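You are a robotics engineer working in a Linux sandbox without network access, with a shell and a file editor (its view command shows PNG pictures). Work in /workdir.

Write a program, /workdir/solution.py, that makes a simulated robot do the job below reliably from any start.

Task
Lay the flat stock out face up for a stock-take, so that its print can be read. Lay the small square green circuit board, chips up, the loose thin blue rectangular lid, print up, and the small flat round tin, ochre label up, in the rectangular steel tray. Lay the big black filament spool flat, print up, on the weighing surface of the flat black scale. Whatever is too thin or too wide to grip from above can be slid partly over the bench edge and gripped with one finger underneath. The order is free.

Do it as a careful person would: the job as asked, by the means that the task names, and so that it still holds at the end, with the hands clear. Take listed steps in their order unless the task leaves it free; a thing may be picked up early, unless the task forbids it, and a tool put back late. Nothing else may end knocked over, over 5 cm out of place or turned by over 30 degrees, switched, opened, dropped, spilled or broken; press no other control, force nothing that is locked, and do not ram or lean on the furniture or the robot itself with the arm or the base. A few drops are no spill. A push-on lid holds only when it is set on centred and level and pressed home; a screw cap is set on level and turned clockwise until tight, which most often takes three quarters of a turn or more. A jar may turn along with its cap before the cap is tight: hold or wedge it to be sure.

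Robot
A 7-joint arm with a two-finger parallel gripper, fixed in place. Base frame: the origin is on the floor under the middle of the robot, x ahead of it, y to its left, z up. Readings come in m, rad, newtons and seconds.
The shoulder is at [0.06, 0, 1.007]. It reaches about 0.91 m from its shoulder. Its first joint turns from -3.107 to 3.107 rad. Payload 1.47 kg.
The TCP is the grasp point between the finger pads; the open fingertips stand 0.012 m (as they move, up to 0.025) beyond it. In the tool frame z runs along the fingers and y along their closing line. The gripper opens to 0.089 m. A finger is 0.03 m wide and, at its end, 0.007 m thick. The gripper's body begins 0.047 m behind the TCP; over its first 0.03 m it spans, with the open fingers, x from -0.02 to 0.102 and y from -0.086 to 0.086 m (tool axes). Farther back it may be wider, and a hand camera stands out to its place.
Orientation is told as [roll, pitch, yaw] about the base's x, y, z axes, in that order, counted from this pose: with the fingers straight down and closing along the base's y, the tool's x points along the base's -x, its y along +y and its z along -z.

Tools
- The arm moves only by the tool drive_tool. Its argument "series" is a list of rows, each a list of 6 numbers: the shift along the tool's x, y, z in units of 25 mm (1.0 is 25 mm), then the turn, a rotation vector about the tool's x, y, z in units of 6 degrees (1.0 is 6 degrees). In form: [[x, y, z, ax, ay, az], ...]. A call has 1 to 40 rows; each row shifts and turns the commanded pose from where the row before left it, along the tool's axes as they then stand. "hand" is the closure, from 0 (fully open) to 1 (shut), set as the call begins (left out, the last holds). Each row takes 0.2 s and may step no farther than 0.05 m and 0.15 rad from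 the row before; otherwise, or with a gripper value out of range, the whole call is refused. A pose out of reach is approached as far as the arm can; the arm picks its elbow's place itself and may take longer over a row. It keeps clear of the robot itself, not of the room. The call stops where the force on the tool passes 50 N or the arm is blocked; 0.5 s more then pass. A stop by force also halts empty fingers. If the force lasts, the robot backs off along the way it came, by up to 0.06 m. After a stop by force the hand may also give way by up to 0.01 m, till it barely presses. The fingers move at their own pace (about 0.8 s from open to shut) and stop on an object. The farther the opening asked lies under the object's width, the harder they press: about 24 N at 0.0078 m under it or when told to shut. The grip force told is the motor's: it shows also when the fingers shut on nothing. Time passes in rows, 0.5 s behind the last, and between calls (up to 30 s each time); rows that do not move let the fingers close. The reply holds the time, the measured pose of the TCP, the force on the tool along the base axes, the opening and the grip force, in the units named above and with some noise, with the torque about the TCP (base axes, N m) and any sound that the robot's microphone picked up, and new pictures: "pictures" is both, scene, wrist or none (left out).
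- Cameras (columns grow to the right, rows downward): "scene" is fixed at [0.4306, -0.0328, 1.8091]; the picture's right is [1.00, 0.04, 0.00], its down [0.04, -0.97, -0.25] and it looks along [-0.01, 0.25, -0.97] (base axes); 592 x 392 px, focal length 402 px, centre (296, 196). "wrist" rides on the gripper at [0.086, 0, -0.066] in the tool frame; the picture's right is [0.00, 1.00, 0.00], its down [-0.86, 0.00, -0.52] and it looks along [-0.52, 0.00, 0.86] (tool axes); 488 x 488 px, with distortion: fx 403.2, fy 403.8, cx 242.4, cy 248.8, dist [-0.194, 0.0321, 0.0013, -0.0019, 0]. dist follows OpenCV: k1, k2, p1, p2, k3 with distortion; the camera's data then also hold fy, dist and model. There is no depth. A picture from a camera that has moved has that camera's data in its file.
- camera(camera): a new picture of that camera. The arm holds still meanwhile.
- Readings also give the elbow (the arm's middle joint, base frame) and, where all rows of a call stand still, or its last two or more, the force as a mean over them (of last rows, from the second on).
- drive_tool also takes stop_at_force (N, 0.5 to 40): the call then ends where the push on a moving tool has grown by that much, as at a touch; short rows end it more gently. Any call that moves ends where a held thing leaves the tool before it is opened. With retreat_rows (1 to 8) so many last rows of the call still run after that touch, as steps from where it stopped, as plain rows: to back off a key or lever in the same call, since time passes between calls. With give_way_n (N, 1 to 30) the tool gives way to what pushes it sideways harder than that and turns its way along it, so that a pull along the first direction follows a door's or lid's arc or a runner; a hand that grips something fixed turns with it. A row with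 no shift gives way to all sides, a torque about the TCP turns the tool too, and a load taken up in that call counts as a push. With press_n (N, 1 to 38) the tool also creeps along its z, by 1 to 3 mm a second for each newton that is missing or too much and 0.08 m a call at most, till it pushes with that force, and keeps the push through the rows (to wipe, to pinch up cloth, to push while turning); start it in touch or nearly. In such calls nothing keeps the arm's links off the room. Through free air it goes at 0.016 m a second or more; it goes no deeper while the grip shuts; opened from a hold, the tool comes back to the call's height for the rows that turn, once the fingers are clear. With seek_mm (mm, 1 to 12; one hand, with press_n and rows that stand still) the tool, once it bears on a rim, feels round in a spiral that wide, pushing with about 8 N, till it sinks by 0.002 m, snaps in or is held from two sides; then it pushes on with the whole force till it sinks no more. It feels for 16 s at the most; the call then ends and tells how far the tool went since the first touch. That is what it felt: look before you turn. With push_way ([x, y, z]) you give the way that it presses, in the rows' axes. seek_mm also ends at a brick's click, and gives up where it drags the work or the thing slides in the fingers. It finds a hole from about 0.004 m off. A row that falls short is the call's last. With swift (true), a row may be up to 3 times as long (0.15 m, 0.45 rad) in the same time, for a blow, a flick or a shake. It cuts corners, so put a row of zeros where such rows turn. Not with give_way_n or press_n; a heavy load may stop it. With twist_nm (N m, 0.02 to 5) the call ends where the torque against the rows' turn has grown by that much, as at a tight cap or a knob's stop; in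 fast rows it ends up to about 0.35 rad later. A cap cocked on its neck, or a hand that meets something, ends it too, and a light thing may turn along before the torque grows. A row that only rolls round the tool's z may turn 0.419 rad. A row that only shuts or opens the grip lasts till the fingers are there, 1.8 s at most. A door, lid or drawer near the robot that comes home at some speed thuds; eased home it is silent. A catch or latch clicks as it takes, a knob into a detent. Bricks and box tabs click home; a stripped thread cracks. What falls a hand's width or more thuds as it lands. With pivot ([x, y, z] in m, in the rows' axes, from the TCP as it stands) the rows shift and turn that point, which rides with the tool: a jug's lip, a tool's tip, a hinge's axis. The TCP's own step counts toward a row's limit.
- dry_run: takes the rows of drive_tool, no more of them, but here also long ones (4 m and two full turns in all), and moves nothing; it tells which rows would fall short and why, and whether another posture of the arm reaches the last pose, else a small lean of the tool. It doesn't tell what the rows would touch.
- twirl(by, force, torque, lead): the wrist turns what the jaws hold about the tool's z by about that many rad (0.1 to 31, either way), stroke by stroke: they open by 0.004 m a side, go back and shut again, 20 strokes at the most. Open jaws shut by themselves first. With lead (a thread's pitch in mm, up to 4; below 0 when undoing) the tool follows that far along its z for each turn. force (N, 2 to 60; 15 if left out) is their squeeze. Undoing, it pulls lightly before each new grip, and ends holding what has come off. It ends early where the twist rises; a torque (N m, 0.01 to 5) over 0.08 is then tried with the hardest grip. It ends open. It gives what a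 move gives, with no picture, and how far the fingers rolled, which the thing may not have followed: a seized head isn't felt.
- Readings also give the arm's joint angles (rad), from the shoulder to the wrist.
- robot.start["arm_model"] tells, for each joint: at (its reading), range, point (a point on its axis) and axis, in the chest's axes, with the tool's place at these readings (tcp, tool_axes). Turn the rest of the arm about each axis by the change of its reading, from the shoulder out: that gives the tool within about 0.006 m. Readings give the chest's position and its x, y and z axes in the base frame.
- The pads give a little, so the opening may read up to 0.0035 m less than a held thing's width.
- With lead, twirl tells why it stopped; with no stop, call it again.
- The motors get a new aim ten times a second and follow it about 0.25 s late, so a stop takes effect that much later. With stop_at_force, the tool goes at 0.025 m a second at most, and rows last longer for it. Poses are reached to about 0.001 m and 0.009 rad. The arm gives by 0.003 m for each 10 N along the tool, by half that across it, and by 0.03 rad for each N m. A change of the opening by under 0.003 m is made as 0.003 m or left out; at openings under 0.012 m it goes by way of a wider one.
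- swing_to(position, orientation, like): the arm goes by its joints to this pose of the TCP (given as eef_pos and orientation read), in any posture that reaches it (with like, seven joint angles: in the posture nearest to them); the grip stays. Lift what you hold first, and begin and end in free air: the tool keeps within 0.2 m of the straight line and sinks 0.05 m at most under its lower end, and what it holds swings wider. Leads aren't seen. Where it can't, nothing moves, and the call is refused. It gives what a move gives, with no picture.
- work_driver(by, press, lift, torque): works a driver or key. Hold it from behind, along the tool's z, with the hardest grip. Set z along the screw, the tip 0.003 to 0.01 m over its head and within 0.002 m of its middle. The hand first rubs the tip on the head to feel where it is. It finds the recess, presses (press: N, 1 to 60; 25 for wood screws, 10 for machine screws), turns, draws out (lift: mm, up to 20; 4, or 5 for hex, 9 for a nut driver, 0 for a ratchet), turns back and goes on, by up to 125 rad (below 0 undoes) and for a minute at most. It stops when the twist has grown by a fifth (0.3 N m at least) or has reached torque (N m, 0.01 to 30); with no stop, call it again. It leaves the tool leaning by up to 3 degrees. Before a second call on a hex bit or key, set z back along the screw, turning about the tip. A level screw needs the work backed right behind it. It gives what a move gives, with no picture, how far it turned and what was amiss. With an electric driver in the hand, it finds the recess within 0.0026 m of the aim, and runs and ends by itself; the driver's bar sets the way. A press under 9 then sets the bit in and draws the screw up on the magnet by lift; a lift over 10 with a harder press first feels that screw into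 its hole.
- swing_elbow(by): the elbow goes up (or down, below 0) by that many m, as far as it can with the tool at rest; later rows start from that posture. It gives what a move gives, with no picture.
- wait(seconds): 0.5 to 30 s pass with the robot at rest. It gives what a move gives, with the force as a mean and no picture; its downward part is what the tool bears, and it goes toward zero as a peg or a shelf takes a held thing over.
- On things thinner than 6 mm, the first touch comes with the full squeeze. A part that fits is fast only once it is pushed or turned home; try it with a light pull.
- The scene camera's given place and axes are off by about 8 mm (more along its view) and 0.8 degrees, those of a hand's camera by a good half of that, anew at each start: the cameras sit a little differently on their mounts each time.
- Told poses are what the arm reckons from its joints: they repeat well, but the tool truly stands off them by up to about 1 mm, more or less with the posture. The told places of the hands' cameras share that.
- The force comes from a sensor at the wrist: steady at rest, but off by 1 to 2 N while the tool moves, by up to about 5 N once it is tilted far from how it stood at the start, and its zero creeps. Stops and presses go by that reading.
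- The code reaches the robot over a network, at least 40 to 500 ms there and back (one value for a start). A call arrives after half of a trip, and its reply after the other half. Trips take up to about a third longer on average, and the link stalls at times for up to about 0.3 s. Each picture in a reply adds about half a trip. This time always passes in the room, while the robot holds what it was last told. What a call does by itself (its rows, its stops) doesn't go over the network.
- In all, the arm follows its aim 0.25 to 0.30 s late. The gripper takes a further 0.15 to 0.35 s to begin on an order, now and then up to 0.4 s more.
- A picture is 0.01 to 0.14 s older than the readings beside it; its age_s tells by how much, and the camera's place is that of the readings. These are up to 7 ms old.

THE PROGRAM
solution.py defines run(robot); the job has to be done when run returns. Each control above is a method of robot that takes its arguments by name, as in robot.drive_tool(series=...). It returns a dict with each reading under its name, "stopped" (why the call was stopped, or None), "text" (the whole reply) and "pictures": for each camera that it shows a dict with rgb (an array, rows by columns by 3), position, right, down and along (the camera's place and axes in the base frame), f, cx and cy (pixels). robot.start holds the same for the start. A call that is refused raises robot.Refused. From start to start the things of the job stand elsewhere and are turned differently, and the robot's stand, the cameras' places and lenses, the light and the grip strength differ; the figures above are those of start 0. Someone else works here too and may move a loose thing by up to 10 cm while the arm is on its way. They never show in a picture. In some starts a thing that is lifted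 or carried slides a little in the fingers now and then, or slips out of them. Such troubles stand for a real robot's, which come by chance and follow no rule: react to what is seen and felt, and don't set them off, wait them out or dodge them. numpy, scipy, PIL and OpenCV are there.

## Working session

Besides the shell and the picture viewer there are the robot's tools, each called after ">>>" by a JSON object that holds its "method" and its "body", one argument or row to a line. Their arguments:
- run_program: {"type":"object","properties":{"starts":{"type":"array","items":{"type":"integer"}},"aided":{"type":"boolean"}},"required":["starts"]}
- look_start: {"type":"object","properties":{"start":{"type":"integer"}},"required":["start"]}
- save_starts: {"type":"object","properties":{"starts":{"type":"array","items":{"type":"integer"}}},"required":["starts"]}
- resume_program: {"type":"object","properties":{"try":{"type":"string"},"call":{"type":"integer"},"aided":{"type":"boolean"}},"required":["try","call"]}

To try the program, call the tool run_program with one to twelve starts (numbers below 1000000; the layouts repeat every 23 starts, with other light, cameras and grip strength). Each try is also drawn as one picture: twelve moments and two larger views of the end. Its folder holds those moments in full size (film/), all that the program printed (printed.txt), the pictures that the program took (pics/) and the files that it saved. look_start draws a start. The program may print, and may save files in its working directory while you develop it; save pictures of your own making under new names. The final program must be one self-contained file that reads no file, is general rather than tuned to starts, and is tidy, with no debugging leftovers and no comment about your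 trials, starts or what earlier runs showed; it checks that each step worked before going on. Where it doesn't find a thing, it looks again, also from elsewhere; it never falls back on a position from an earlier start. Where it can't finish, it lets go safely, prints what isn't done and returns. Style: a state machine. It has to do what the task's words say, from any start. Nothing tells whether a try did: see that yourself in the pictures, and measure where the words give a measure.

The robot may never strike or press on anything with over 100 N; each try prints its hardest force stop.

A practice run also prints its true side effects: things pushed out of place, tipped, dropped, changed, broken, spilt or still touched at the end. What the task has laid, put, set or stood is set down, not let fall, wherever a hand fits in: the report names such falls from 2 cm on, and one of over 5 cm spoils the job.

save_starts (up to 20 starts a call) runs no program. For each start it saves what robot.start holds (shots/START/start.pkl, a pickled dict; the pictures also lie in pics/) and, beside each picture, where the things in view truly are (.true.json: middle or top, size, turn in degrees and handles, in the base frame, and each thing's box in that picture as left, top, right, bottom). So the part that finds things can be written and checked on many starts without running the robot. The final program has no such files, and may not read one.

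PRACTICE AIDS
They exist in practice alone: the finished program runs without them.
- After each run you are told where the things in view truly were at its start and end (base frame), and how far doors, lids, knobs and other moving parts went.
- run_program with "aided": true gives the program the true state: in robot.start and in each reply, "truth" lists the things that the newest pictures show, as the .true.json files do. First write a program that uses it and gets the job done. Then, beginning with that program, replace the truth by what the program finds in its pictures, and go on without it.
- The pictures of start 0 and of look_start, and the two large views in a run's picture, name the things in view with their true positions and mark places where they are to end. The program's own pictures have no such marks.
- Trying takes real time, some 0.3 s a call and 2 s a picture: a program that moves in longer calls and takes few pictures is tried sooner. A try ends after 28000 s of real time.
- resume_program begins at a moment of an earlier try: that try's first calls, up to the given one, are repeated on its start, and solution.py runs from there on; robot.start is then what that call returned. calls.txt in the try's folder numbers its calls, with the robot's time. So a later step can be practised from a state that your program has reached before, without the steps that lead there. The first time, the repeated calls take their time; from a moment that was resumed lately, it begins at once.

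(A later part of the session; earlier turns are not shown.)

```bash
cd /workdir; ls; ls runs | tail -20; wc -l dev/src/*.py; cat dev/lg.sh; cat dev/build.sh
```

```text
__pycache__
dev
pics
runs
shots
solution.py
start0
024_start1
024_start2
024_start3
024_start5
024_start7
024_start8
025_start10
025_start11
025_start12
025_start14
025_start5
025_start9
026_start15
026_start18
026_start19
026_start20
027_start15
027_start19
027_start21
027_start22
  114 dev/src/10_head.py
  212 dev/src/20_arm.py
  166 dev/src/30_view.py
  328 dev/src/40_find.py
  268 dev/src/50_plan.py
  347 dev/src/60_job.py
 1435 total
#!/bin/bash
# lg.sh run from to : log lines between two call numbers
awk -v a=$2 -v b=$3 '{ if ($1 ~ /^[0-9]+$/) n=$1; if (n>=a && n<=b) print }' /workdir/runs/$1/log.txt | sed -e "s/'push_way': \[[^]]*\]//; s/stopped in row/STOP/; s/: the force on the tool.*by as m[a-z ]*/ touch /; s/'stop_at_force'/saf/; s/, /,/g" | cut -c1-170
#!/bin/bash
cd /workdir/dev
if [ "$1" = debug ]; then cat src/*.py debug.py > ../solution.py; else cat src/*.py > ../solution.py; fi
python -m py_compile ../solution.py && wc -l ../solution.py
```

```bash
cd /workdir; cat dev/src/60_job.py
```

```text
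# ---------------------------------------------------------------- the job

GOES_TO = {SPOOL: SCALE, LID: TRAY, BOARD: TRAY, TIN: TRAY}     # in the order of work
FLAT_STOCK = (LID, BOARD, TIN)
SPOOL_FLOORS = (BENCH, (BENCH + PAN) / 2, PAN)                  # beside, half on or on the scale
SWEEPS = ((0.56, 0.55, 0.0), (0.68, 0.45, 0.3), (0.42, 0.5, -0.3))
TOUCH = {SPOOL: 7, LID: 2, BOARD: 3, TIN: 3}                    # newtons that tell it has been set down
ATTEMPTS = 9


class Job:
    """The state machine. Each state is a method that returns the next state; a Setback leads to recover."""

    def __init__(self, robot):
        self.arm = Arm(robot)
        self.eye = Eye(self.arm)
        self.planner = Planner(self.arm)
        self.sweeps = itertools.cycle(SWEEPS)
        self.things = {}        # by kind, as last seen
        self.edge = None
        self.done = set()       # the kinds that were seen in their places
        self.checked = set()    # the places that were looked at since the last move of a thing
        self.attempts = dict.fromkeys(GOES_TO, 0)
        self.kind = SPOOL       # being worked on
        self.plan = None
        self.load = None        # the corners of what the hand holds, in the tool frame
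        self.setback = None

    def run(self):
        state = self.survey
        while state:
            try:
                state = state()
            except (Setback, self.arm.robot.Refused) as setback:
                print(f"{self.kind.name}, {state.__name__}: {setback}")
                self.setback, state = setback, self.recover

    # ---- states: looking and choosing

    def survey(self):
        """Search the bench, from other places each time, for all that is not known to be in place."""
        views = self.eye.sweep(*next(self.sweeps))
        foot = at_height(self.arm.model.shoulder, BENCH)
        self.edge = find_edge(views, foot) or self.edge
        for kind in (*GOES_TO, SCALE, TRAY):
            if kind not in self.done and not (kind is SCALE and SPOOL in self.done):
                thing = find(kind, views, foot, 0.95, SPOOL_FLOORS if kind is SPOOL else (BENCH,))
                if thing:
                    self.things[kind] = thing
        return self.choose

    def choose(self):
        """Go on with the first thing that waits; end when both places have been seen as they are left."""
        checks = {SCALE: self.check_scale, TRAY: self.check_tray}
        waiting = [kind for kind in GOES_TO if kind not in self.done and self.attempts[kind] < ATTEMPTS]
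        unchecked = [kind for kind in GOES_TO if kind in self.done and GOES_TO[kind] not in self.checked]
        if not waiting + unchecked:
            return self.finish
        self.kind = min(waiting, key=lambda kind: self.attempts[kind] // 3) if waiting else unchecked[0]
        if GOES_TO[self.kind] not in self.checked:
            return checks[GOES_TO[self.kind]]
        self.checked.clear()
        self.planner.tall = None if self.kind is SPOOL else self.things.get(SPOOL)
        return {SPOOL: self.take_spool, LID: self.take_lid}.get(self.kind, self.take_from_above)

    def check_scale(self):
        self.done.discard(SPOOL)
        scale = self.known(SCALE)
        view = self.eye.look(scale.centre - 0.03 * level(scale.yaw), 0.42)
        spool = find(SPOOL, [view], scale.centre, 0.2, SPOOL_FLOORS)
        if spool:
            self.things[SPOOL] = spool
            view.hide(spool.corners())
        scale = confirm(scale, view) or find(SCALE, [view], scale.centre, 0.15)
        if not scale:
            raise Lost("the scale is not in sight")
        self.things[SCALE] = scale = facing_back(scale, view)
        if spool and np.linalg.norm((spool.centre - spool_place(scale))[:2]) < 0.012:
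            self.done.add(SPOOL)
        self.checked.add(SCALE)
        return self.choose

    def check_tray(self):
        self.done -= set(FLAT_STOCK)
        tray, view = self.sight(TRAY, 0.33)
        found = [find(kind, [view], tray.centre, 0.13, (TRAY_FLOOR,)) for kind in FLAT_STOCK]
        for thing in filter(None, found):
            if tray.distance(thing.centre) < 0.02:
                self.things[thing.kind] = thing
                if room_at(thing.outline()[0], tray, self.laid()).min() > -0.002:
                    self.done.add(thing.kind)
        self.checked.add(TRAY)
        return self.choose

    # ---- states: taking

    def take_spool(self):
        spool, view = self.sight(SPOOL, 0.3)
        self.approach(self.planner.spool(spool, self.things[SCALE], self.clutter(view)), JAW_SPAN)
        return self.grip

    def take_from_above(self):
        thing, view = self.sight(self.kind, 0.27)
        plans = self.planner.from_above(thing, self.spots(), self.clutter(view))
        try:
            self.approach(plans, WIDTH[self.kind] + 0.013)
        except NoWay:
            if np.linalg.norm(thing.centre - self.arm.model.shoulder) < 0.8:
                raise
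            return self.slide_nearer
        return self.grip

    def slide_nearer(self):
        """Draw in what lies too far out for a grip."""
        thing, view = self.sight(self.kind, 0.3)
        self.approach(self.planner.slide_nearer(thing, self.clutter(view)), 0)
        return self.nudge

    def nudge(self):
        """A short slide by a fingertip; the next look tells how it went."""
        press = self.plan.approach[-1]
        pressing = self.press_on(press)
        self.arm.drive(self.arm.pose.shifted(self.plan.place.p - press.p), step=0.002, **pressing)
        self.arm.go(self.arm.pose.shifted(0.03 * UP), step=0.006)
        self.attempts[self.kind] += 1
        return self.choose

    def grip(self):
        """A last look from just above; then down round the thing, and shut."""
        grip = self.last_look()
        if self.arm.feel_to(grip, 5, step=0.005) > 0.005:
            raise Setback("the fingers met something on the way down")
        self.arm.set_opening(0)
        if abs(self.arm.opening - WIDTH[self.kind]) > 0.005:
            raise Setback("the fingers have not closed on its sides")
        self.load = self.arm.pose.to_local(self.things[self.kind].corners())
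        self.arm.go(self.arm.pose.raised_to(self.plan.carry[0].p[2]), step=0.01)
        return self.carry_spool if self.kind is SPOOL else self.carry

    def take_lid(self):
        """The lid has to go to the bench edge first; or off the tray's rim, if it has come to lie on that."""
        lid, view = self.sight(LID, 0.48)
        clutter, tray = self.clutter(view), self.things[TRAY]
        if tray.distance(lid.outline()[0]).min() < 0.002:
            self.approach(self.planner.slide_off_rim(lid, tray, self.laid(), self.edge), 0)
            return self.nudge
        self.edge = fit_edge(self.edge, view, lid.centre) or self.edge
        self.approach(self.planner.slide_to_edge(lid, self.edge, self.spots(), clutter), 0)
        return self.slide_lid

    def slide_lid(self):
        """Draw the lid partly over the edge in stages, measuring it and the edge between them."""
        goal = self.things[LID].frame.carried(self.plan.approach[-1], self.plan.place)
        pressing = self.press_on(self.last_look())
        for _ in range(14):
            view = self.eye.view()
            lid = confirm(self.things[LID], view)
            if not lid:
                raise Setback("it does not follow the fingers")
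            self.edge = fit_edge(self.edge, view, lid.centre) or self.edge
            goal = goal.shifted((LID_DEPTH - self.edge.depth(goal.p)) * self.edge.inward)
            distance = np.linalg.norm(goal.p - lid.centre)
            if distance < 0.002:
                break
            stage = lid.frame.toward(goal, 1 if distance < 0.018 else min(0.05, distance - 0.012) / distance)
            hand = self.arm.pose
            stopped = self.arm.drive(hand.carried(lid.frame, stage), step=0.005, turn=0.04, **pressing)
            moved = lid.frame.carried(hand, self.arm.pose)
            self.things[LID] = Thing(LID, at_height(moved.p, lid.centre[2]), bearing(moved.axes[:, 0]))
            if stopped:
                raise Setback(stopped)
        self.arm.go(self.arm.pose.shifted(0.03 * UP), step=0.006)
        return self.pinch_lid

    def pinch_lid(self):
        """Measure the overhang, and take the lid by it with one finger underneath."""
        lid, view = self.sight(LID, 0.24)
        self.edge = fit_edge(self.edge, view, lid.centre) or self.edge
        self.approach(self.planner.pinch(lid, self.edge, self.spots()), 0.02)
        _, above, before, grip = self.plan.approach
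        self.arm.go(above, step=0.015)
        if not find(LID, [self.eye.view()], lid.centre, 0.02):
            raise Setback("it has moved")
        self.arm.go(before, step=0.015)
        gap = self.arm.feel_to(grip, 4, step=0.004)
        if gap > 0.006:
            raise Setback("the fingers met something on the way in")
        if gap:
            self.arm.go(self.arm.pose.shifted(-0.002 * grip.axes[:, 2]))
        self.arm.set_opening(0)
        if not 0.0005 < self.arm.opening < 0.004:
            raise Setback("the fingers have not closed on it")
        self.load = self.arm.pose.to_local(lid.corners())
        return self.carry

    # ---- states: carrying and laying

    def carry(self):
        """Low over the bench to just above the place."""
        self.arm.go(*self.plan.carry, step=0.015, turn=0.07)
        return self.lay

    def carry_spool(self):
        """Slowly and by feel; where the spool sags in the fingers or brushes something, it goes on higher."""
        lift = 0.0
        for pose in self.plan.carry[1:]:
            while self.arm.drive(pose.shifted(lift * UP), step=0.01, stop_at_force=3):
                lift += 0.017
                if lift > 0.04 or not self.has_hold():
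                    raise Setback("it hangs too low, or has slipped out")
                self.arm.go(self.arm.pose.shifted(0.017 * UP), step=0.005)
        return self.lay

    def lay(self):
        """Feel down onto the place, with a look on the way that it is still there; then let go."""
        place = self.plan.place
        self.check_load()
        if not self.arm.feel_to(place.shifted(0.007 * UP), TOUCH[self.kind]):
            self.check_load()
            self.arm.feel_to(place.shifted(-0.005 * UP), TOUCH[self.kind], step=0.001)
        if self.arm.pose.p[2] - place.p[2] > (0.04 if self.kind is SPOOL else 0.008):
            raise Setback("it touches down too high")
        self.let_go()
        self.attempts[self.kind] += 1
        return self.check_scale if self.kind is SPOOL else self.check_tray

    # ---- states: the ways out

    def recover(self):
        """Put back what is held and draw the hand clear."""
        self.attempts[self.kind] += 1
        self.checked.clear()
        steps = [self.put_back, self.let_go] if self.has_hold() else [self.draw_back]
        for step in steps + [self.arm.rise]:
            try:
                step()
            except (Setback, self.arm.robot.Refused) as setback:
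                print(f"{self.kind.name}, recover: {setback}")
        self.load = None
        return self.survey if isinstance(self.setback, Lost) else self.choose

    def finish(self):
        self.arm.rise()
        for kind, place in GOES_TO.items():
            print(f"{'done' if kind in self.done else 'NOT DONE'}: the {kind.name} face up in its place, the {place.name}")

    # ---- steps that the states share

    def known(self, kind):
        if kind not in self.things:
            raise Lost(f"the {kind.name} has not been found")
        return self.things[kind]

    def laid(self):
        return [self.things[kind] for kind in FLAT_STOCK if kind in self.done]

    def spots(self):
        waiting = [kind for kind in FLAT_STOCK if kind not in self.done and kind is not self.kind]
        return tray_spots(self.kind, self.things[TRAY], self.laid(), waiting, self.arm.model.shoulder)

    def clutter(self, view):
        if not self.edge:
            raise Lost("the bench edge is not in sight")
        return Clutter(view, self.things[self.kind], self.edge, self.things)

    def sight(self, kind, distance):
        """The thing as it shows from that distance, and the view."""
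        centre = self.known(kind).centre
        view = self.eye.look(centre, distance)
        in_tray = kind in FLAT_STOCK and self.things[TRAY].distance(centre) < 0
        thing = find(kind, [view], centre, 0.14, SPOOL_FLOORS if kind is SPOOL else (TRAY_FLOOR if in_tray else BENCH,))
        if not thing:
            raise Lost(f"the {kind.name} is not where it was")
        self.things[kind] = thing
        return thing, view

    def approach(self, plans, opening):
        """Go to the start of the first plan that the arm can follow; after setbacks, other plans come first."""
        plans = iter(plans)
        passed_over = list(itertools.islice(plans, 2 * max(0, self.attempts[self.kind] - 1)))
        self.arm.set_opening(opening)
        for self.plan in itertools.chain(itertools.islice(plans, 6), passed_over):
            if self.arm.travel(self.plan.approach[0], self.plan.joints) and self.arm.can_drive(*self.plan.poses[1:]):
                return
        raise NoWay("no way to take it and lay it was found")

    def last_look(self):
        """The plan's grip, corrected by a look from just above; the hand is then right over it."""
        thing = self.things[self.kind]
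        seen = confirm(thing, self.eye.view())
        if not seen:
            raise Setback("it has moved")
        self.things[self.kind] = seen = seen if self.kind.period else replace(seen, yaw=thing.yaw)
        grip = self.plan.approach[-1].carried(thing.frame, seen.frame)
        self.arm.go(grip.raised_to(self.arm.pose.p[2]))
        return grip

    def press_on(self, press):
        """Bring the fingertips to bear on the thing; returns the options that keep them pressing."""
        if not 0 < self.arm.feel_to(press.shifted(-0.005 * UP), 3, step=0.002) < 0.025:
            raise Setback("the fingertips have not come to rest on it")
        pressing = {"press_n": 6, "push_way": (-UP @ press.axes).tolist()}
        self.arm.hold_still(4, **pressing)
        return pressing

    def has_hold(self):
        return self.load is not None and self.arm.opening > (0.0005 if self.kind is LID else WIDTH[self.kind] - 0.01)

    def check_load(self):
        """The thing must still be in the hand, and its place where it was."""
        if not self.has_hold():
            raise Lost("it has slipped out")
        view = self.eye.view()
        view.hide(self.arm.pose.to_world(self.load))
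        if has_moved(self.things[GOES_TO[self.kind]], view):
            raise Setback(f"the {GOES_TO[self.kind].name} has moved")

    def put_back(self):
        home = self.plan.home
        height = max(self.plan.carry[-1].p[2], self.arm.pose.p[2])
        if self.arm.drive(self.arm.pose.raised_to(height), home.raised_to(height), step=0.015, turn=0.07):
            home = self.arm.pose.raised_to(home.p[2])
        self.arm.feel_to(home.shifted(-0.005 * UP), TOUCH[self.kind], step=0.002)

    def let_go(self):
        """Open a little and go up; the lid slides down off the lower finger as that draws back."""
        if self.kind is LID:
            self.arm.set_opening(0.013)
            back = self.arm.pose.shifted(-0.016 * level(bearing(self.arm.pose.axes[:, 2])) - 0.003 * UP)
            self.arm.go(back, step=0.003)
            self.arm.go(back.shifted(-0.04 * back.axes[:, 2]), step=0.01)
        else:
            self.arm.set_opening(WIDTH[self.kind] + 0.01)
            self.arm.go(self.arm.pose.shifted((0.025 + self.kind.height) * UP), step=0.01)
        self.load = None

    def draw_back(self):
        """Free the empty hand where it is low: open, and go back along the fingers."""
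        if self.arm.pose.p[2] < BENCH + 0.1:
            level_hand = self.arm.pose.axes[2, 2] > -0.3
            if level_hand or self.kind is not LID:
                self.arm.set_opening(self.arm.opening + 0.012)
            self.arm.drive(self.arm.pose.shifted(-0.04 * self.arm.pose.axes[:, 2] if level_hand else 0.05 * UP), step=0.01)


def run(robot):
    Job(robot).run()
```

```bash
cd /workdir; cat dev/src/50_plan.py
```

```text
# ---------------------------------------------------------------- planning the grips

TRAY_FLOOR = BENCH + 0.004
TRAY_WALL = 0.005           # from the tray's outline to its floor
PAN = BENCH + 0.018         # the scale's weighing surface
CARRY = BENCH + 0.04        # the underside of what is carried clears the other things on the bench
LID_CARRY = BENCH + 0.033   # the lower edge of the sloping lid
SPOOL_CARRY = PAN + 0.031   # leaves the spool room to sag in the fingers
WIDTH = {BOARD: 0.05, TIN: 0.042, SPOOL: 0.079}     # between the fingers
ROOM = 0.009                # wanted round each thing in the tray
LID_DEPTH = 0.007           # the lid's middle stays so far inside the edge
LID_PITCH = 0.87            # the lid slopes so much as it is carried and laid down


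def spool_place(scale):
    """The top of the spool on the weighing surface, which lies behind the display and the key."""
    return at_height(scale.centre + 0.021 * level(scale.yaw), PAN + SPOOL.height)


def spool_grip(top, heading):
    """One finger in the hub and one outside the rim."""
    axes = hand_axes(heading)
    return Pose(top + 0.06 * axes[:, 1] - 0.028 * UP, axes)


def top_grip(kind, centre, floor, heading, tilt):
    """The fingers' lowest corners just off the floor, with what they touch of the thing's sides round its middle."""
    axes = hand_axes(heading, tilt)
    behind = (min(0.01 / math.tan(tilt), 0.03) - 0.01 * math.tan(tilt)) / 3
    corner = at_height(centre, floor + 0.002) - behind * level(heading)
    return Pose(corner - axes @ [-0.015, 0, tip_length(WIDTH[kind])], axes)


def hand_crowding(pose, opening, clutter):
    """How much the low parts of the hand stand over other things."""
    corners = [finger_corners(opening, side) for side in (-1, 1)]
    points = pose.to_world(np.vstack(corners + [Kinematics.HAND_BALLS[-1, :3] - [0.015, 0, -0.02]]))
    return float(np.sum(clutter.at(points) * ramp(points[:, 2], BENCH + 0.07, BENCH) ** 2))


def lid_heading(lid, toward):
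    """The bearing across the lid that is nearest to that direction."""
    return bearing(toward) + wrap(lid.yaw + math.pi / 2 - bearing(toward), math.pi)


def press_pose(thing, heading, tilt):
    """The lower edge of the shut fingertips just beyond the thing's middle, where the lid stays over the bench."""
    axes = hand_axes(heading, tilt)
    return Pose(thing.centre + 0.004 * level(heading) - axes @ [-0.015, 0, tip_length(0)], axes)


@dataclass(frozen=True)
class Pinch:
    """The lid held by its faces, with the camera to one side of the level hand."""
    side: int
    offset: np.ndarray      # the middle of the lid's far edge, in the tool frame

    @staticmethod
    def of(lid, edge, side):
        """Square to the lid, by the part that stands out most, as deep as the bench lets the lower finger."""
        ahead = level(lid_heading(lid, edge.inward))
        across = np.cross(ahead, UP) * side
        slant = across @ edge.inward
        aside = 0.018 * np.clip(slant / 0.33, -1, 1)
        back = (edge.depth(lid.centre - aside * across) + 0.016 * abs(slant) + 0.0035) / (ahead @ edge.inward)
        return Pinch(side, np.array([aside, 0, tip_length(0) + back + LID.half[1]]))

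    @property
    def depth(self):
        """How far the fingers reach over the lid."""
        return tip_length(0) + 2 * LID.half[1] - self.offset[2]

    def pose(self, centre, far_height, heading, pitch):
        """The tool's pose with the lid's far edge at that height, where it would be with the lid flat at the centre."""
        x, z = np.cross(level(heading), UP) * self.side, level(heading) * math.cos(pitch) - UP * math.sin(pitch)
        axes = np.column_stack([x, np.cross(z, x), z])
        return Pose(at_height(centre, far_height) + LID.half[1] * level(heading) - axes @ self.offset, axes)

    def way(self, lid, edge):
        """The poses down to the lid and onto it, and those from there up and over the bench."""
        heading = lid_heading(lid, edge.inward)
        grip = self.pose(lid.centre, BENCH + 0.0015, heading, 0)
        before = grip.shifted(-0.035 * level(heading))
        return ([self.pose(lid.centre, BENCH + 0.1, heading, LID_PITCH), before.shifted(0.06 * UP), before, grip],
                [grip.shifted(0.012 * UP),
                 self.pose(lid.centre + 0.01 * edge.inward, BENCH + 0.025, heading, 0.2),
                 self.pose(lid.centre + 0.03 * edge.inward, LID_CARRY, heading, 0.55),
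                 self.pose(lid.centre + 0.05 * edge.inward, LID_CARRY, heading, LID_PITCH)])


def footprint(kind):
    """Points round a thing and the fingers that lay it, with x along the hand's heading."""
    if kind is LID:
        return np.array([[x, y, 0] for x in (-0.03, -0.01, 0.005, 0.021) for y in (-0.03, -0.01, 0.01, 0.03)])
    body = Thing(kind, np.zeros(3), 0.0).outline(16)[0] * WIDTH[kind] / (2 * kind.half[0])
    fingers = [[x, side * (WIDTH[kind] / 2 + 0.014), 0] for x in (-0.016, 0, 0.016) for side in (-1, 1)]
    return np.vstack([body, fingers, np.zeros(3)])


def room_at(points, tray, laid):
    """How far the points keep from the tray's walls and from what lies in it."""
    room = -tray.distance(points) - TRAY_WALL
    for thing in laid:
        room = np.minimum(room, thing.distance(points) - 0.003 * (thing.kind is TIN))
    return room


def tray_spots(kind, tray, laid, waiting, shoulder):
    """Places in the tray as (cost, centre, heading): with room round them, and leaving room for what waits."""
    local = np.array([[x, y, 0] for x in np.arange(-12, 13) * 0.0055 for y in np.arange(-6, 7) * 0.005])
    centres, quarters = tray.frame.to_world(local), (local[:, 0] > 0) + 2 * (local[:, 1] > 0)
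    outward = bearing(tray.centre - shoulder)
    headings = [heading for heading in tray.yaw + np.arange(24) * math.pi / 12 if abs(wrap(heading - outward)) < 1.8]
    turns = np.array([rotation(UP * heading) for heading in headings])
    wrists = at_height(centres, TRAY_FLOOR + 0.19) - 0.2 * turns[:, None, :, 0]
    in_reach = np.linalg.norm(wrists - shoulder, axis=-1) < 0.68

    def merits(kind, laid):
        points = centres[:, None] + np.einsum("hij,pj->hpi", turns, footprint(kind))[:, None]
        room = np.minimum(room_at(points, tray, laid).min(-1), ROOM)
        return np.where(in_reach, room + 0.01 * np.linalg.norm(local, axis=1), -1)

    def placed(kind, heading, centre):
        return Thing(kind, centres[centre], headings[heading] + math.pi / 2)

    spots, own = [], merits(kind, laid)
    for heading, quarter in itertools.product(range(len(headings)), range(4)):
        centre = int(np.argmax(np.where(quarters == quarter, own[heading], -1)))
        if quarters[centre] == quarter and own[heading, centre] > -0.001:
            lying, lacks = laid + [placed(kind, heading, centre)], [ROOM - own[heading, centre]]
            for later in waiting:
                merit = merits(later, lying)
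                lying.append(placed(later, *np.unravel_index(np.argmax(merit), merit.shape)))
                lacks.append(ROOM - merit.max())
            cost = 500 * sum(lacks) + 0.4 * wrap(headings[heading] - outward) ** 2
            spots.append((cost, centres[centre], headings[heading]))
    return sorted(spots, key=lambda spot: spot[0])


@dataclass(frozen=True)
class Plan:
    """A way to take a thing and to put it down."""
    joints: np.ndarray      # the posture at the first pose of the approach
    approach: list          # poses up to the grip
    carry: list             # from there to just over the place
    place: Pose
    home: Pose              # where it can be put back

    @property
    def poses(self):
        return self.approach + self.carry + [self.place]


class Planner:
    """Offers plans, the best first, that the arm can follow."""

    def __init__(self, arm):
        self.arm, self.model = arm, arm.model
        self.tall = None        # the spool, while other things are moved

    def _free(self, poses, joints, edge=None):
        """The last posture on the way through the poses; None unless it keeps off the stand, the edge and the spool."""
        path = self.model.follow(poses, joints)
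        if path is None:
            return None
        balls = np.vstack([self.model.balls(joints) for joints in path])
        if edge and np.any((edge.depth(balls[:, :3]) + balls[:, 3] > -0.025) & (balls[:, 2] - balls[:, 3] < BENCH)):
            return None
        balls = np.vstack([balls] + [[*self.model.forward(joints)[0].p, 0.05] for joints in path])
        if self.tall and np.any(np.hypot(np.maximum(self.tall.distance(balls[:, :3]), 0),
                                         np.maximum(balls[:, 2] - self.tall.centre[2], 0)) < balls[:, 3] + 0.008):
            return None
        return path[-1]

    def _plans(self, approach, lift, destinations, home, edge=None):
        for joints in self.arm.postures(approach[0]):
            lifted = self._free(approach + lift, joints, edge)
            if lifted is not None:
                for carry, place in destinations:
                    if self.model.may_reach(place) and self._free(carry + [place, place.shifted(0.06 * UP)], lifted) is not None:
                        yield Plan(joints, approach, lift + carry, place, home)
                        break

    def spool(self, spool, scale, clutter):
        """Best with the hand on the scale's front side; the way keeps behind its keys and comes in from the side."""
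        def cost(heading):
            grip = spool_grip(spool.centre, heading)
            return hand_crowding(grip, JAW_SPAN, clutter) + 2 * grip.axes[:, 1] @ back

        goal, back = spool_place(scale), level(scale.yaw)
        aside = spool.centre - goal - back * ((spool.centre - goal) @ back)
        for heading in sorted(np.arange(24) * math.pi / 12, key=cost):
            grip, place = spool_grip(spool.centre, heading), spool_grip(goal, heading)
            height = place.p[2] + SPOOL_CARRY - PAN
            carry = [place.shifted(aside + 0.01 * back).raised_to(height), place.raised_to(height)]
            yield from self._plans([grip.shifted(0.06 * UP), grip], [grip.raised_to(height)], [(carry, place)], grip)

    def from_above(self, thing, spots, clutter):
        kind, floor = thing.kind, thing.centre[2] - thing.kind.height
        outward = bearing(thing.centre - self.model.shoulder)
        headings = thing.yaw + np.arange(0, 2 * math.pi - 0.01, kind.period or math.pi / 8)
        grips = []
        for heading, tilt in itertools.product(headings, (0.3, 0.55, 0.7, 0.85, 1.0)):
            grip = top_grip(kind, thing.centre, floor, heading, tilt)
            cost = hand_crowding(grip, WIDTH[kind] + 0.012, clutter) + 0.4 * wrap(heading - outward) ** 2
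            if self.model.may_reach(grip):
                grips.append((cost + 2 * abs(tilt - 0.55), grip, tilt))
        for slack in (1, 4, math.inf):
            for _, grip, tilt in sorted(grips, key=lambda entry: entry[0])[:20]:
                places = [top_grip(kind, centre, TRAY_FLOOR, heading, tilt)
                          for cost, centre, heading in spots if cost <= spots[0][0] + slack]
                destinations = [([place.shifted((CARRY - TRAY_FLOOR) * UP)], place) for place in places]
                yield from self._plans([grip.shifted(0.04 * UP), grip], [grip.shifted((CARRY - floor) * UP)],
                                       destinations, grip)

    def pinch(self, lid, edge, spots):
        for slack, side in itertools.product((1, 4, math.inf), (1, -1)):
            pinch = Pinch.of(lid, edge, side)
            approach, lift = pinch.way(lid, edge)
            places = [pinch.pose(centre + 0.003 * level(heading), TRAY_FLOOR, heading, LID_PITCH)
                      for cost, centre, heading in spots if cost <= spots[0][0] + slack]
            destinations = [([place.shifted((LID_CARRY - TRAY_FLOOR) * UP)], place) for place in places]
            if pinch.depth > 0.006:
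                yield from self._plans(approach, lift, destinations, lift[-1].shifted((BENCH - LID_CARRY) * UP), edge)

    def _slides(self, thing, goal, headings, tilts):
        goal = replace(goal, yaw=thing.yaw + wrap(goal.yaw - thing.yaw, math.pi))
        for tilt, heading in itertools.product(tilts, headings):
            press = press_pose(thing, heading, tilt)
            above, end = press.shifted(0.04 * UP), press.carried(thing.frame, goal.frame)
            for joints in self.arm.postures(above):
                if self._free([press, end, end.shifted(0.05 * UP)], joints) is not None:
                    yield Plan(joints, [above, press], [], end, press)

    def slide_to_edge(self, lid, edge, spots, clutter):
        """To a place on the edge, and a slant to it, at which the level hand can come at the lid."""
        goals, heading = [], lid_heading(lid, edge.inward)
        for along, slant in itertools.product(np.arange(-14, 15) * 0.025, (0, 0.35, -0.35, 0.65, -0.65, 0.9, -0.9)):
            centre = lid.centre + along * edge.along + (LID_DEPTH - edge.depth(lid.centre)) * edge.inward
            goal = Thing(LID, centre, bearing(edge.along) + slant)
            turn = abs(wrap(goal.yaw - lid.yaw, math.pi))
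            goals.append((clutter.between(lid, goal) + 5 * abs(along) + abs(slant) + 0.5 * turn, goal))
        for _, goal in sorted(goals, key=lambda entry: entry[0]):
            nearby = (replace(goal, centre=goal.centre + aside * edge.along) for aside in (-0.01, 0.01))
            if all(next(self.pinch(place, edge, spots), None) for place in nearby):
                yield from self._slides(lid, goal, [heading], [0.2, 0.08])

    def slide_nearer(self, thing, clutter):
        """Toward the robot, over free bench."""
        outward = bearing(thing.centre - self.model.shoulder)
        goals = [(replace(thing, centre=thing.centre - 0.06 * level(outward + aside)), abs(aside))
                 for aside in np.linspace(-0.9, 0.9, 7)]
        for goal, _ in sorted(goals, key=lambda entry: clutter.between(thing, entry[0]) + entry[1]):
            yield from self._slides(thing, goal, [outward], [0.8, 1.0, 1.15])

    def slide_off_rim(self, lid, tray, laid, edge):
        """Off the tray's rim and what lies in it, by the shortest way, pressing on the lid's lower side."""
        shifts = grid(np.zeros(3), 0.05, 0.002).reshape(-1, 3)
        points = lid.outline(24)[0] + shifts[:, None]
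        room = room_at(points, tray, laid) if tray.distance(lid.centre) < 0 else tray.distance(points) - 0.01
        room = np.minimum(np.minimum(room.min(1), edge.depth(lid.centre + shifts) - LID_DEPTH), ROOM)
        shift = shifts[np.argmax(room - 0.05 * np.linalg.norm(shifts, axis=1))]
        low_side = replace(lid, centre=lid.centre + 0.008 * shift / (np.linalg.norm(shift) + 1e-6))
        outward = bearing(lid.centre - self.model.shoulder)
        return self._slides(low_side, replace(lid, centre=low_side.centre + shift),
                            [outward, outward + 0.7, outward - 0.7], [0.6, 0.85])
```

```bash
cd /workdir; cat dev/src/10_head.py dev/debug.py; wc -l runs/027_start15/log.txt runs/027_start22/log.txt
```

```text
"""Lay the flat stock out face up: board, lid and tin in the tray, the spool on the scale.

Things are found with the hand's camera, whose mounting is first calibrated from the pictures.
The spool is gripped across its wall, one finger in the hub. The lid is slid over the bench edge
and pinched by its faces. The board and the tin are gripped from above. A state machine (Job)
looks again before each grip, checks each step and repeats what has not worked.
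"""
import itertools
import math
from dataclasses import dataclass, replace

import cv2
import numpy as np
from scipy.optimize import least_squares
from scipy.spatial.transform import Rotation

BENCH = 0.76            # height of the bench top; lengths are in m, angles in rad
JAW_SPAN = 0.0887
UP = np.array([0.0, 0.0, 1.0])
FINGERS_DOWN = np.diag([-1.0, 1.0, -1.0])


class Setback(Exception):
    """A step did not work; the state machine lets go safely and looks again."""


class Lost(Setback):
    """A thing is not where it was; the whole bench has to be searched."""


class NoWay(Setback):
    """The arm cannot follow any plan for a thing."""


# ---------------------------------------------------------------- geometry

def unit(vector):
    return np.asarray(vector, float) / np.linalg.norm(vector)


def wrap(angle, period=2 * math.pi):
    return (angle + period / 2) % period - period / 2


def level(angle):
    """The level unit vector of that bearing."""
    return np.array([math.cos(angle), math.sin(angle), 0.0])


def bearing(vector):
    return math.atan2(vector[1], vector[0])


def at_height(points, z):
    points = np.asarray(points, float)[..., :2]
    return np.concatenate([points, np.full(points.shape[:-1] + (1,), z)], axis=-1)


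def rotation(vector):
    return cv2.Rodrigues(np.asarray(vector, float))[0]


def rotation_vector(matrix):
    return Rotation.from_matrix(matrix).as_rotvec()


def hand_axes(heading, tilt=0.0):
    """Tool axes with the camera toward the heading and the fingers tilted that way from plumb."""
    x = level(heading) * math.cos(tilt) + UP * math.sin(tilt)
    z = level(heading) * math.sin(tilt) - UP * math.cos(tilt)
    return np.column_stack([x, np.cross(z, x), z])


@dataclass(frozen=True)
class Pose:
    """A place and three axes (as columns) in the base frame."""
    p: np.ndarray
    axes: np.ndarray

    def shifted(self, by):
        return Pose(self.p + by, self.axes)

    def raised_to(self, z):
        return Pose(at_height(self.p, z), self.axes)

    def to_world(self, points):
        return self.p + np.asarray(points) @ self.axes.T

    def to_local(self, points):
        return (np.asarray(points) - self.p) @ self.axes

    def carried(self, before, after):
        """Where this pose gets to if it moves along with a frame that goes from before to after."""
        return Pose(after.to_world(before.to_local(self.p)), after.axes @ before.axes.T @ self.axes)

    def toward(self, goal, part):
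        """The pose that part of the straight way to the goal."""
        spin = rotation_vector(self.axes.T @ goal.axes)
        return Pose(self.p + part * (goal.p - self.p), self.axes @ rotation(part * spin))

    def steps_to(self, goal, step, turn):
        """Evenly spaced poses on the straight way to the goal, the goal included."""
        spin = rotation_vector(self.axes.T @ goal.axes)
        count = math.ceil(max(np.linalg.norm(goal.p - self.p) / step, np.linalg.norm(spin) / turn, 1))
        return [self.toward(goal, i / count) for i in range(1, count + 1)]


def steps_along(start, poses, step, turn):
    path = [start]
    for pose in poses:
        path += path[-1].steps_to(pose, step, turn)
    return path[1:]




# ======== practice-only logging
import pickle, time, traceback
_NAMES={'power board':BOARD,'steel charging tray':TRAY,'screw box lid':LID,'flux tin':TIN,'black filament spool':SPOOL,'kitchen scale':SCALE}
class _Spy:
    def __init__(s,robot): s.r=robot; s.start=robot.start; s.Refused=robot.Refused; s.truth={}; s.n=0; s.state=''; s.log=open('log.txt','w'); s.views=[]
    def __getattr__(s,name):
        f=getattr(s.r,name)
        def call(**kw):
            try: r=f(**kw)
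            except s.Refused as e: s.log.write(f'   REFUSED {name} {e} {kw.get("position")} {kw.get("like")}\n'); raise
            s.n+=1
            for t in r.get('truth') or []:
                if t['name'] in _NAMES: s.truth[_NAMES[t['name']]]=t
            k={a:(np.round(b,3).tolist() if a!='camera' else b) for a,b in kw.items() if a not in('series','like','position','orientation')}
            if name=='dry_run': s.log.write(f"{s.n} dry_run {r.get('would fall short')}\n")
            elif name=='camera': s.log.write(f"{s.n} camera view {len(s.views)}\n")
            else:
                t=s.truth.get(s.job.kind)
                s.log.write(f"{s.n} {name[:5]} {len(kw.get('series',[]))} {k} t{r['clock']:.0f} p{r['eef_pos']} w{r['grip_width']} F{r['ft_force']} {(r['stopped'] or '')[:60]} {t and (t['centre'],t['yaw'],t['tilt']) or ''}\n")
            s.log.flush()
            return r
        return call
def run(robot):
    spy=_Spy(robot); job=Job(spy); spy.job=job
    def say(*a): spy.log.write(' '.join(map(str,a))+'\n')
    view0=job.eye.view
    def view():
        v=view0(); spy.views.append(dict(tag=spy.state,kind=job.kind.name,pic=dict(rgb=v.rgb,position=v.told.p,right=v.told.axes[:,0],down=v.told.axes[:,1],along=v.told.axes[:,2],f=v.focal[0],fy=v.focal[1],cx=v.centre[0],cy=v.centre[1],dist=v.lens),p=v.hand.p,axes=v.hand.axes,w=v.opening,truth=list(spy.truth.values()),things={k.name:(t.centre,t.yaw) for k,t in job.things.items()},edge=job.edge and (job.edge.point,job.edge.inward))); return v
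    job.eye.view=view
    def err(th):
        t=spy.truth.get(th.kind)
        return np.round(1000*(th.centre[:2]-t['centre'][:2]),1).tolist() if t else np.round(th.centre,4).tolist()
    g=globals()
    def wrapf(name):
        f=g[name]
        def w(*a,**k):
            r=f(*a,**k)
            if name=='find':
                if r: say('   find',a[0].name,err(r),'z%.3f'%r.centre[2],'sc %.2f'%max([s for _,s in likely_places(a[0],a[1],r.centre,0.006)]+[0]),'seen %.2f m %.2f'%max((fit_outline(r,v)[1:] for v in a[1]),key=lambda f:f[0]*f[1]))
                elif not(spy.state=='check_tray' and a[0] is not TRAY): say('   find',a[0].name,None)
            elif name=='fit_edge': say('   edge',r and '%.4f %.2f lid %.4f'%(r.point@level(round(bearing(r.inward)/(math.pi/4))*math.pi/4),math.degrees(bearing(r.inward)),r.depth(a[2])))
            else:
                t,s_,m=fit_outline(*a); *_,o_,c_=outline_offsets(*a,0.004); m=m if name=='confirm' else np.mean(c_[~np.isnan(o_)]>0.12); say('  ',name,t.kind.name,bool(r),err(t),'shift %.1f seen %.2f m %.2f'%(1000*np.linalg.norm(t.centre-a[0].centre),s_,m))
            return r
        g[name]=w
    for n in ('find','confirm','has_moved','fit_edge'):
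        g[n]=g.setdefault('_o_'+n,g[n]); wrapf(n)
    if 'FAULT' in g:
        rng=np.random.default_rng(int(abs(robot.start['eef_pos'][0])*1e4)+FAULT); left={LID:1,BOARD:1,TIN:1,SPOOL:1}
        def faulty(name):
            f=getattr(job,name)
            def w():
                k=job.kind
                if not left[k] or k.name not in FAULTY: left[k]=0; return f()
                left[k]=0; arm=job.arm; c=job.plan.carry; arm.go(*c[:-1],step=0.015,turn=0.07); a=arm.pose; b=c[-1]; parts=np.linspace(0,1,200)
                if k is SPOOL: part=rng.uniform(0,0.8)
                else:
                    d=np.array([job.things[TRAY].distance(a.toward(b,s).to_world(job.load).mean(0)) for s in parts]); part=parts[np.argmin(np.abs(d-rng.uniform(-.03,.02)-0.015*(k is LID)))]
                arm.go(a.toward(b,part),step=0.015,turn=0.07); say('   FAULT drop'); arm.set_opening(arm.opening+0.008); arm.set_opening(0); raise Lost('FAULT')
            w.__name__=name; setattr(job,name,w)
        faulty('carry'); faulty('carry_spool')
    def wraps(name):
        f=getattr(job,name)
        def w():
            spy.state=name; say('==',name,job.kind.name)
            try: return f()
            except Setback as e: say('   SETBACK',e); raise
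        w.__name__=name; setattr(job,name,w)
    for n in 'survey check_scale check_tray take_spool take_from_above grip take_lid nudge slide_lid slide_nearer pinch_lid carry carry_spool lay recover finish'.split(): wraps(n)
    try: job.run()
    except Exception: traceback.print_exc(); say(traceback.format_exc())
    pickle.dump(dict(views=spy.views,mount=job.eye.mount,bench=job.eye.bench),open('data.pkl','wb'))
  464 runs/027_start15/log.txt
  544 runs/027_start22/log.txt
 1008 total
```

```bash
cd /workdir; grep -n "FAULT" runs/027_start15/log.txt runs/027_start22/log.txt runs/027_start19/log.txt; n=$(grep -n "FAULT drop" runs/027_start15/log.txt | head -1 | cut -d: -f1); sed -n "$n,+62p" runs/027_start15/log.txt | sed -e "s/'push_way': \[[^]]*\]//; s/stopped in row/STOP/; s/: the force on the tool.*by as m[a-z ]*/ touch /; s/'stop_at_force'/saf/; s/, /,/g" | grep -v dry_run | cut -c1-190
```

```text
runs/027_start15/log.txt:118:   FAULT drop
runs/027_start15/log.txt:121:   SETBACK FAULT
runs/027_start15/log.txt:202:   FAULT drop
runs/027_start15/log.txt:205:   SETBACK FAULT
runs/027_start22/log.txt:118:   FAULT drop
runs/027_start22/log.txt:121:   SETBACK FAULT
runs/027_start22/log.txt:205:   FAULT drop
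runs/027_start22/log.txt:208:   SETBACK FAULT
runs/027_start19/log.txt:118:   FAULT drop
runs/027_start19/log.txt:121:   SETBACK FAULT
runs/027_start19/log.txt:202:   FAULT drop
runs/027_start19/log.txt:205:   SETBACK FAULT
   FAULT drop
77 drive 5 {'hand': 0.895} t170 p[0.5223,-0.0039,0.8361] w0.0099 F[-0.3,0.2,1.0]  ([0.525,0.007,0.768],-45.0,15)
78 drive 5 {'hand': 1.0} t173 p[0.5223,-0.0039,0.8361] w0.0 F[0.0,0.0,0.9]  ([0.525,0.007,0.768],-45.0,15)
   SETBACK FAULT
== recover lid
79 drive 6 {} t175 p[0.5221,-0.003,0.8865] w0.0 F[0.0,0.4,0.7]  ([0.525,0.007,0.768],-45.0,15)
80 drive 3 {} t176 p[0.5219,-0.003,0.9799] w0.0 F[0.2,0.4,1.0]  ([0.525,0.007,0.768],-45.0,15)
== survey lid
81 swing 0 {} t179 p[0.7007,-0.0001,1.1089] w0.0 F[-0.1,0.3,0.5]  ([0.525,0.007,0.768],-45.0,15)
82 camera view 23
83 swing 0 {} t181 p[0.5869,-0.3631,1.1094] w0.0 F[0.0,0.0,0.7]  ([0.525,0.007,0.768],-45.0,15)
84 camera view 24
85 swing 0 {} t184 p[0.5898,0.3611,1.1074] w0.0 F[-0.2,0.3,0.8]  ([0.525,0.007,0.768],-45.0,15)
86 camera view 25
87 swing 0 {} t187 p[0.2937,0.5965,1.1093] w0.0 F[-0.2,0.0,0.6]  ([0.525,0.007,0.768],-45.0,15)
88 camera view 26
89 swing 0 {} t190 p[-0.0643,0.6358,1.108] w0.0 F[-0.1,0.4,0.4]  ([0.525,0.007,0.768],-45.0,15)
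90 camera view 27
   find lid None
   find board [0.8,0.0] z0.765 sc 0.74 seen 1.00 m 0.97
   find tin [0.3,1.7] z0.775 sc 0.96 seen 1.00 m 0.92
   find tray [1.6,2.7] z0.774 sc 0.77 seen 0.44 m 0.92
== check_tray lid
91 swing 0 {} t213 p[0.5845,-0.0631,1.0026] w0.0 F[-0.1,0.3,0.6]  ([0.525,0.007,0.768],-45.0,15)
92 camera view 28
   find tray [0.7,1.0] z0.774 sc 0.82 seen 0.76 m 0.96
== take_lid lid
93 swing 0 {} t218 p[0.3912,0.0182,1.1401] w0.0 F[0.0,0.2,0.8]  ([0.525,0.007,0.768],-45.0,15)
94 camera view 29
   find lid [2.5,-0.7] z0.761 sc 0.93 seen 1.00 m 0.98
95 drive 5 {'hand': 1.0} t221 p[0.3908,0.0171,1.1402] w0.0 F[-0.2,0.2,0.5]  ([0.525,0.007,0.768],-45.0,15)
96 swing 0 {} t223 p[0.5242,0.012,0.9801] w0.0 F[0.1,0.5,0.9]  ([0.525,0.007,0.768],-45.0,15)
97 drive 5 {} t224 p[0.5238,0.011,0.83] w0.0 F[0.1,0.4,0.3]  ([0.525,0.007,0.768],-45.0,15)
== nudge lid
99 drive 23 {saf: 3} t229 p[0.524,0.0105,0.7975] w0.0 F[-0.3,0.2,1.9] STOP 20 touch ([0.525,0.007,0.768],-45.0,15)
100 drive 7 {saf: 3} t231 p[0.5239,0.0105,0.7975] w0.0 F[0.3,0.3,1.8] STOP 2 touch ([0.525,0.007,0.768],-45.0,15)
101 drive 4 {'press_n': 6,} t232 p[0.5241,0.0104,0.7971] w0.0 F[-0.9,0.2,5.2]  ([0.525,0.007,0.768],-45.0,15)
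102 drive 14 {'press_n': 6,} t236 p[0.5037,0.0287,0.7904] w0.0 F[1.1,-0.7,3.5]  ([0.525,0.007,0.768],-45.0,15)
103 drive 6 {} t238 p[0.5034,0.0291,0.8189] w0.0 F[0.2,0.3,0.4]  ([0.525,0.007,0.768],-45.0,15)
== check_tray lid
104 drive 5 {} t240 p[0.5035,0.0295,0.9807] w0.0 F[-0.1,-0.2,0.9]  ([0.525,0.007,0.768],-45.0,15)
105 swing 0 {} t241 p[0.5841,-0.0652,1.0029] w0.0 F[0.1,0.2,0.9]  ([0.525,0.007,0.768],-45.0,15)
106 camera view 30
   find tray [0.8,0.8] z0.774 sc 0.86 seen 0.76 m 0.92
== take_lid lid
107 swing 0 {} t244 p[0.4884,0.0058,1.14] w0.0 F[0.1,-0.2,1.0]  ([0.525,0.007,0.768],-45.0,15)
108 camera view 31
   find lid [0.9,0.7] z0.761 sc 0.93 seen 0.88 m 0.97
109 drive 5 {'hand': 1.0} t247 p[0.4885,0.0056,1.14] w0.0 F[0.2,0.0,0.7]  ([0.525,0.007,0.768],-45.0,15)
110 swing 0 {} t250 p[0.5214,0.0142,0.9796] w0.0 F[-0.2,0.1,0.3]  ([0.525,0.007,0.768],-45.0,15)
111 drive 5 {} t252 p[0.5225,0.0144,0.8306] w0.0 F[0.1,-0.1,0.3]  ([0.525,0.007,0.768],-45.0,15)
== nudge lid
113 drive 23 {saf: 3} t257 p[0.523,0.0149,0.797] w0.0 F[0.1,0.2,1.5] STOP 19 touch ([0.525,0.007,0.768],-45.0,15)
114 drive 6 {saf: 3} t258 p[0.523,0.0148,0.7968] w0.0 F[0.0,0.6,2.2] STOP 4 touch ([0.524,0.007,0.768],-45.0,15)
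115 drive 4 {'press_n': 6,} t260 p[0.5228,0.0145,0.7963] w0.0 F[0.3,0.4,6.5]  ([0.524,0.007,0.768],-45.0,15)
116 drive 13 {'press_n': 6,} t263 p[0.5054,0.0299,0.7906] w0.0 F[1.1,-1.2,4.1]  ([0.524,0.008,0.768],-44.0,15)
117 drive 6 {} t265 p[0.5049,0.0301,0.8189] w0.0 F[0.0,0.1,0.4]  ([0.524,0.008,0.768],-44.0,15)
== check_tray board
118 drive 5 {} t267 p[0.5042,0.0303,0.9802] w0.0 F[0.3,-0.3,0.7]  ([0.768,-0.049,0.765],-23.0,0)
119 swing 0 {} t269 p[0.584,-0.0656,1.0026] w0.0 F[-0.1,0.2,0.6]  ([0.768,-0.049,0.765],-23.0,0)
120 camera view 32
```

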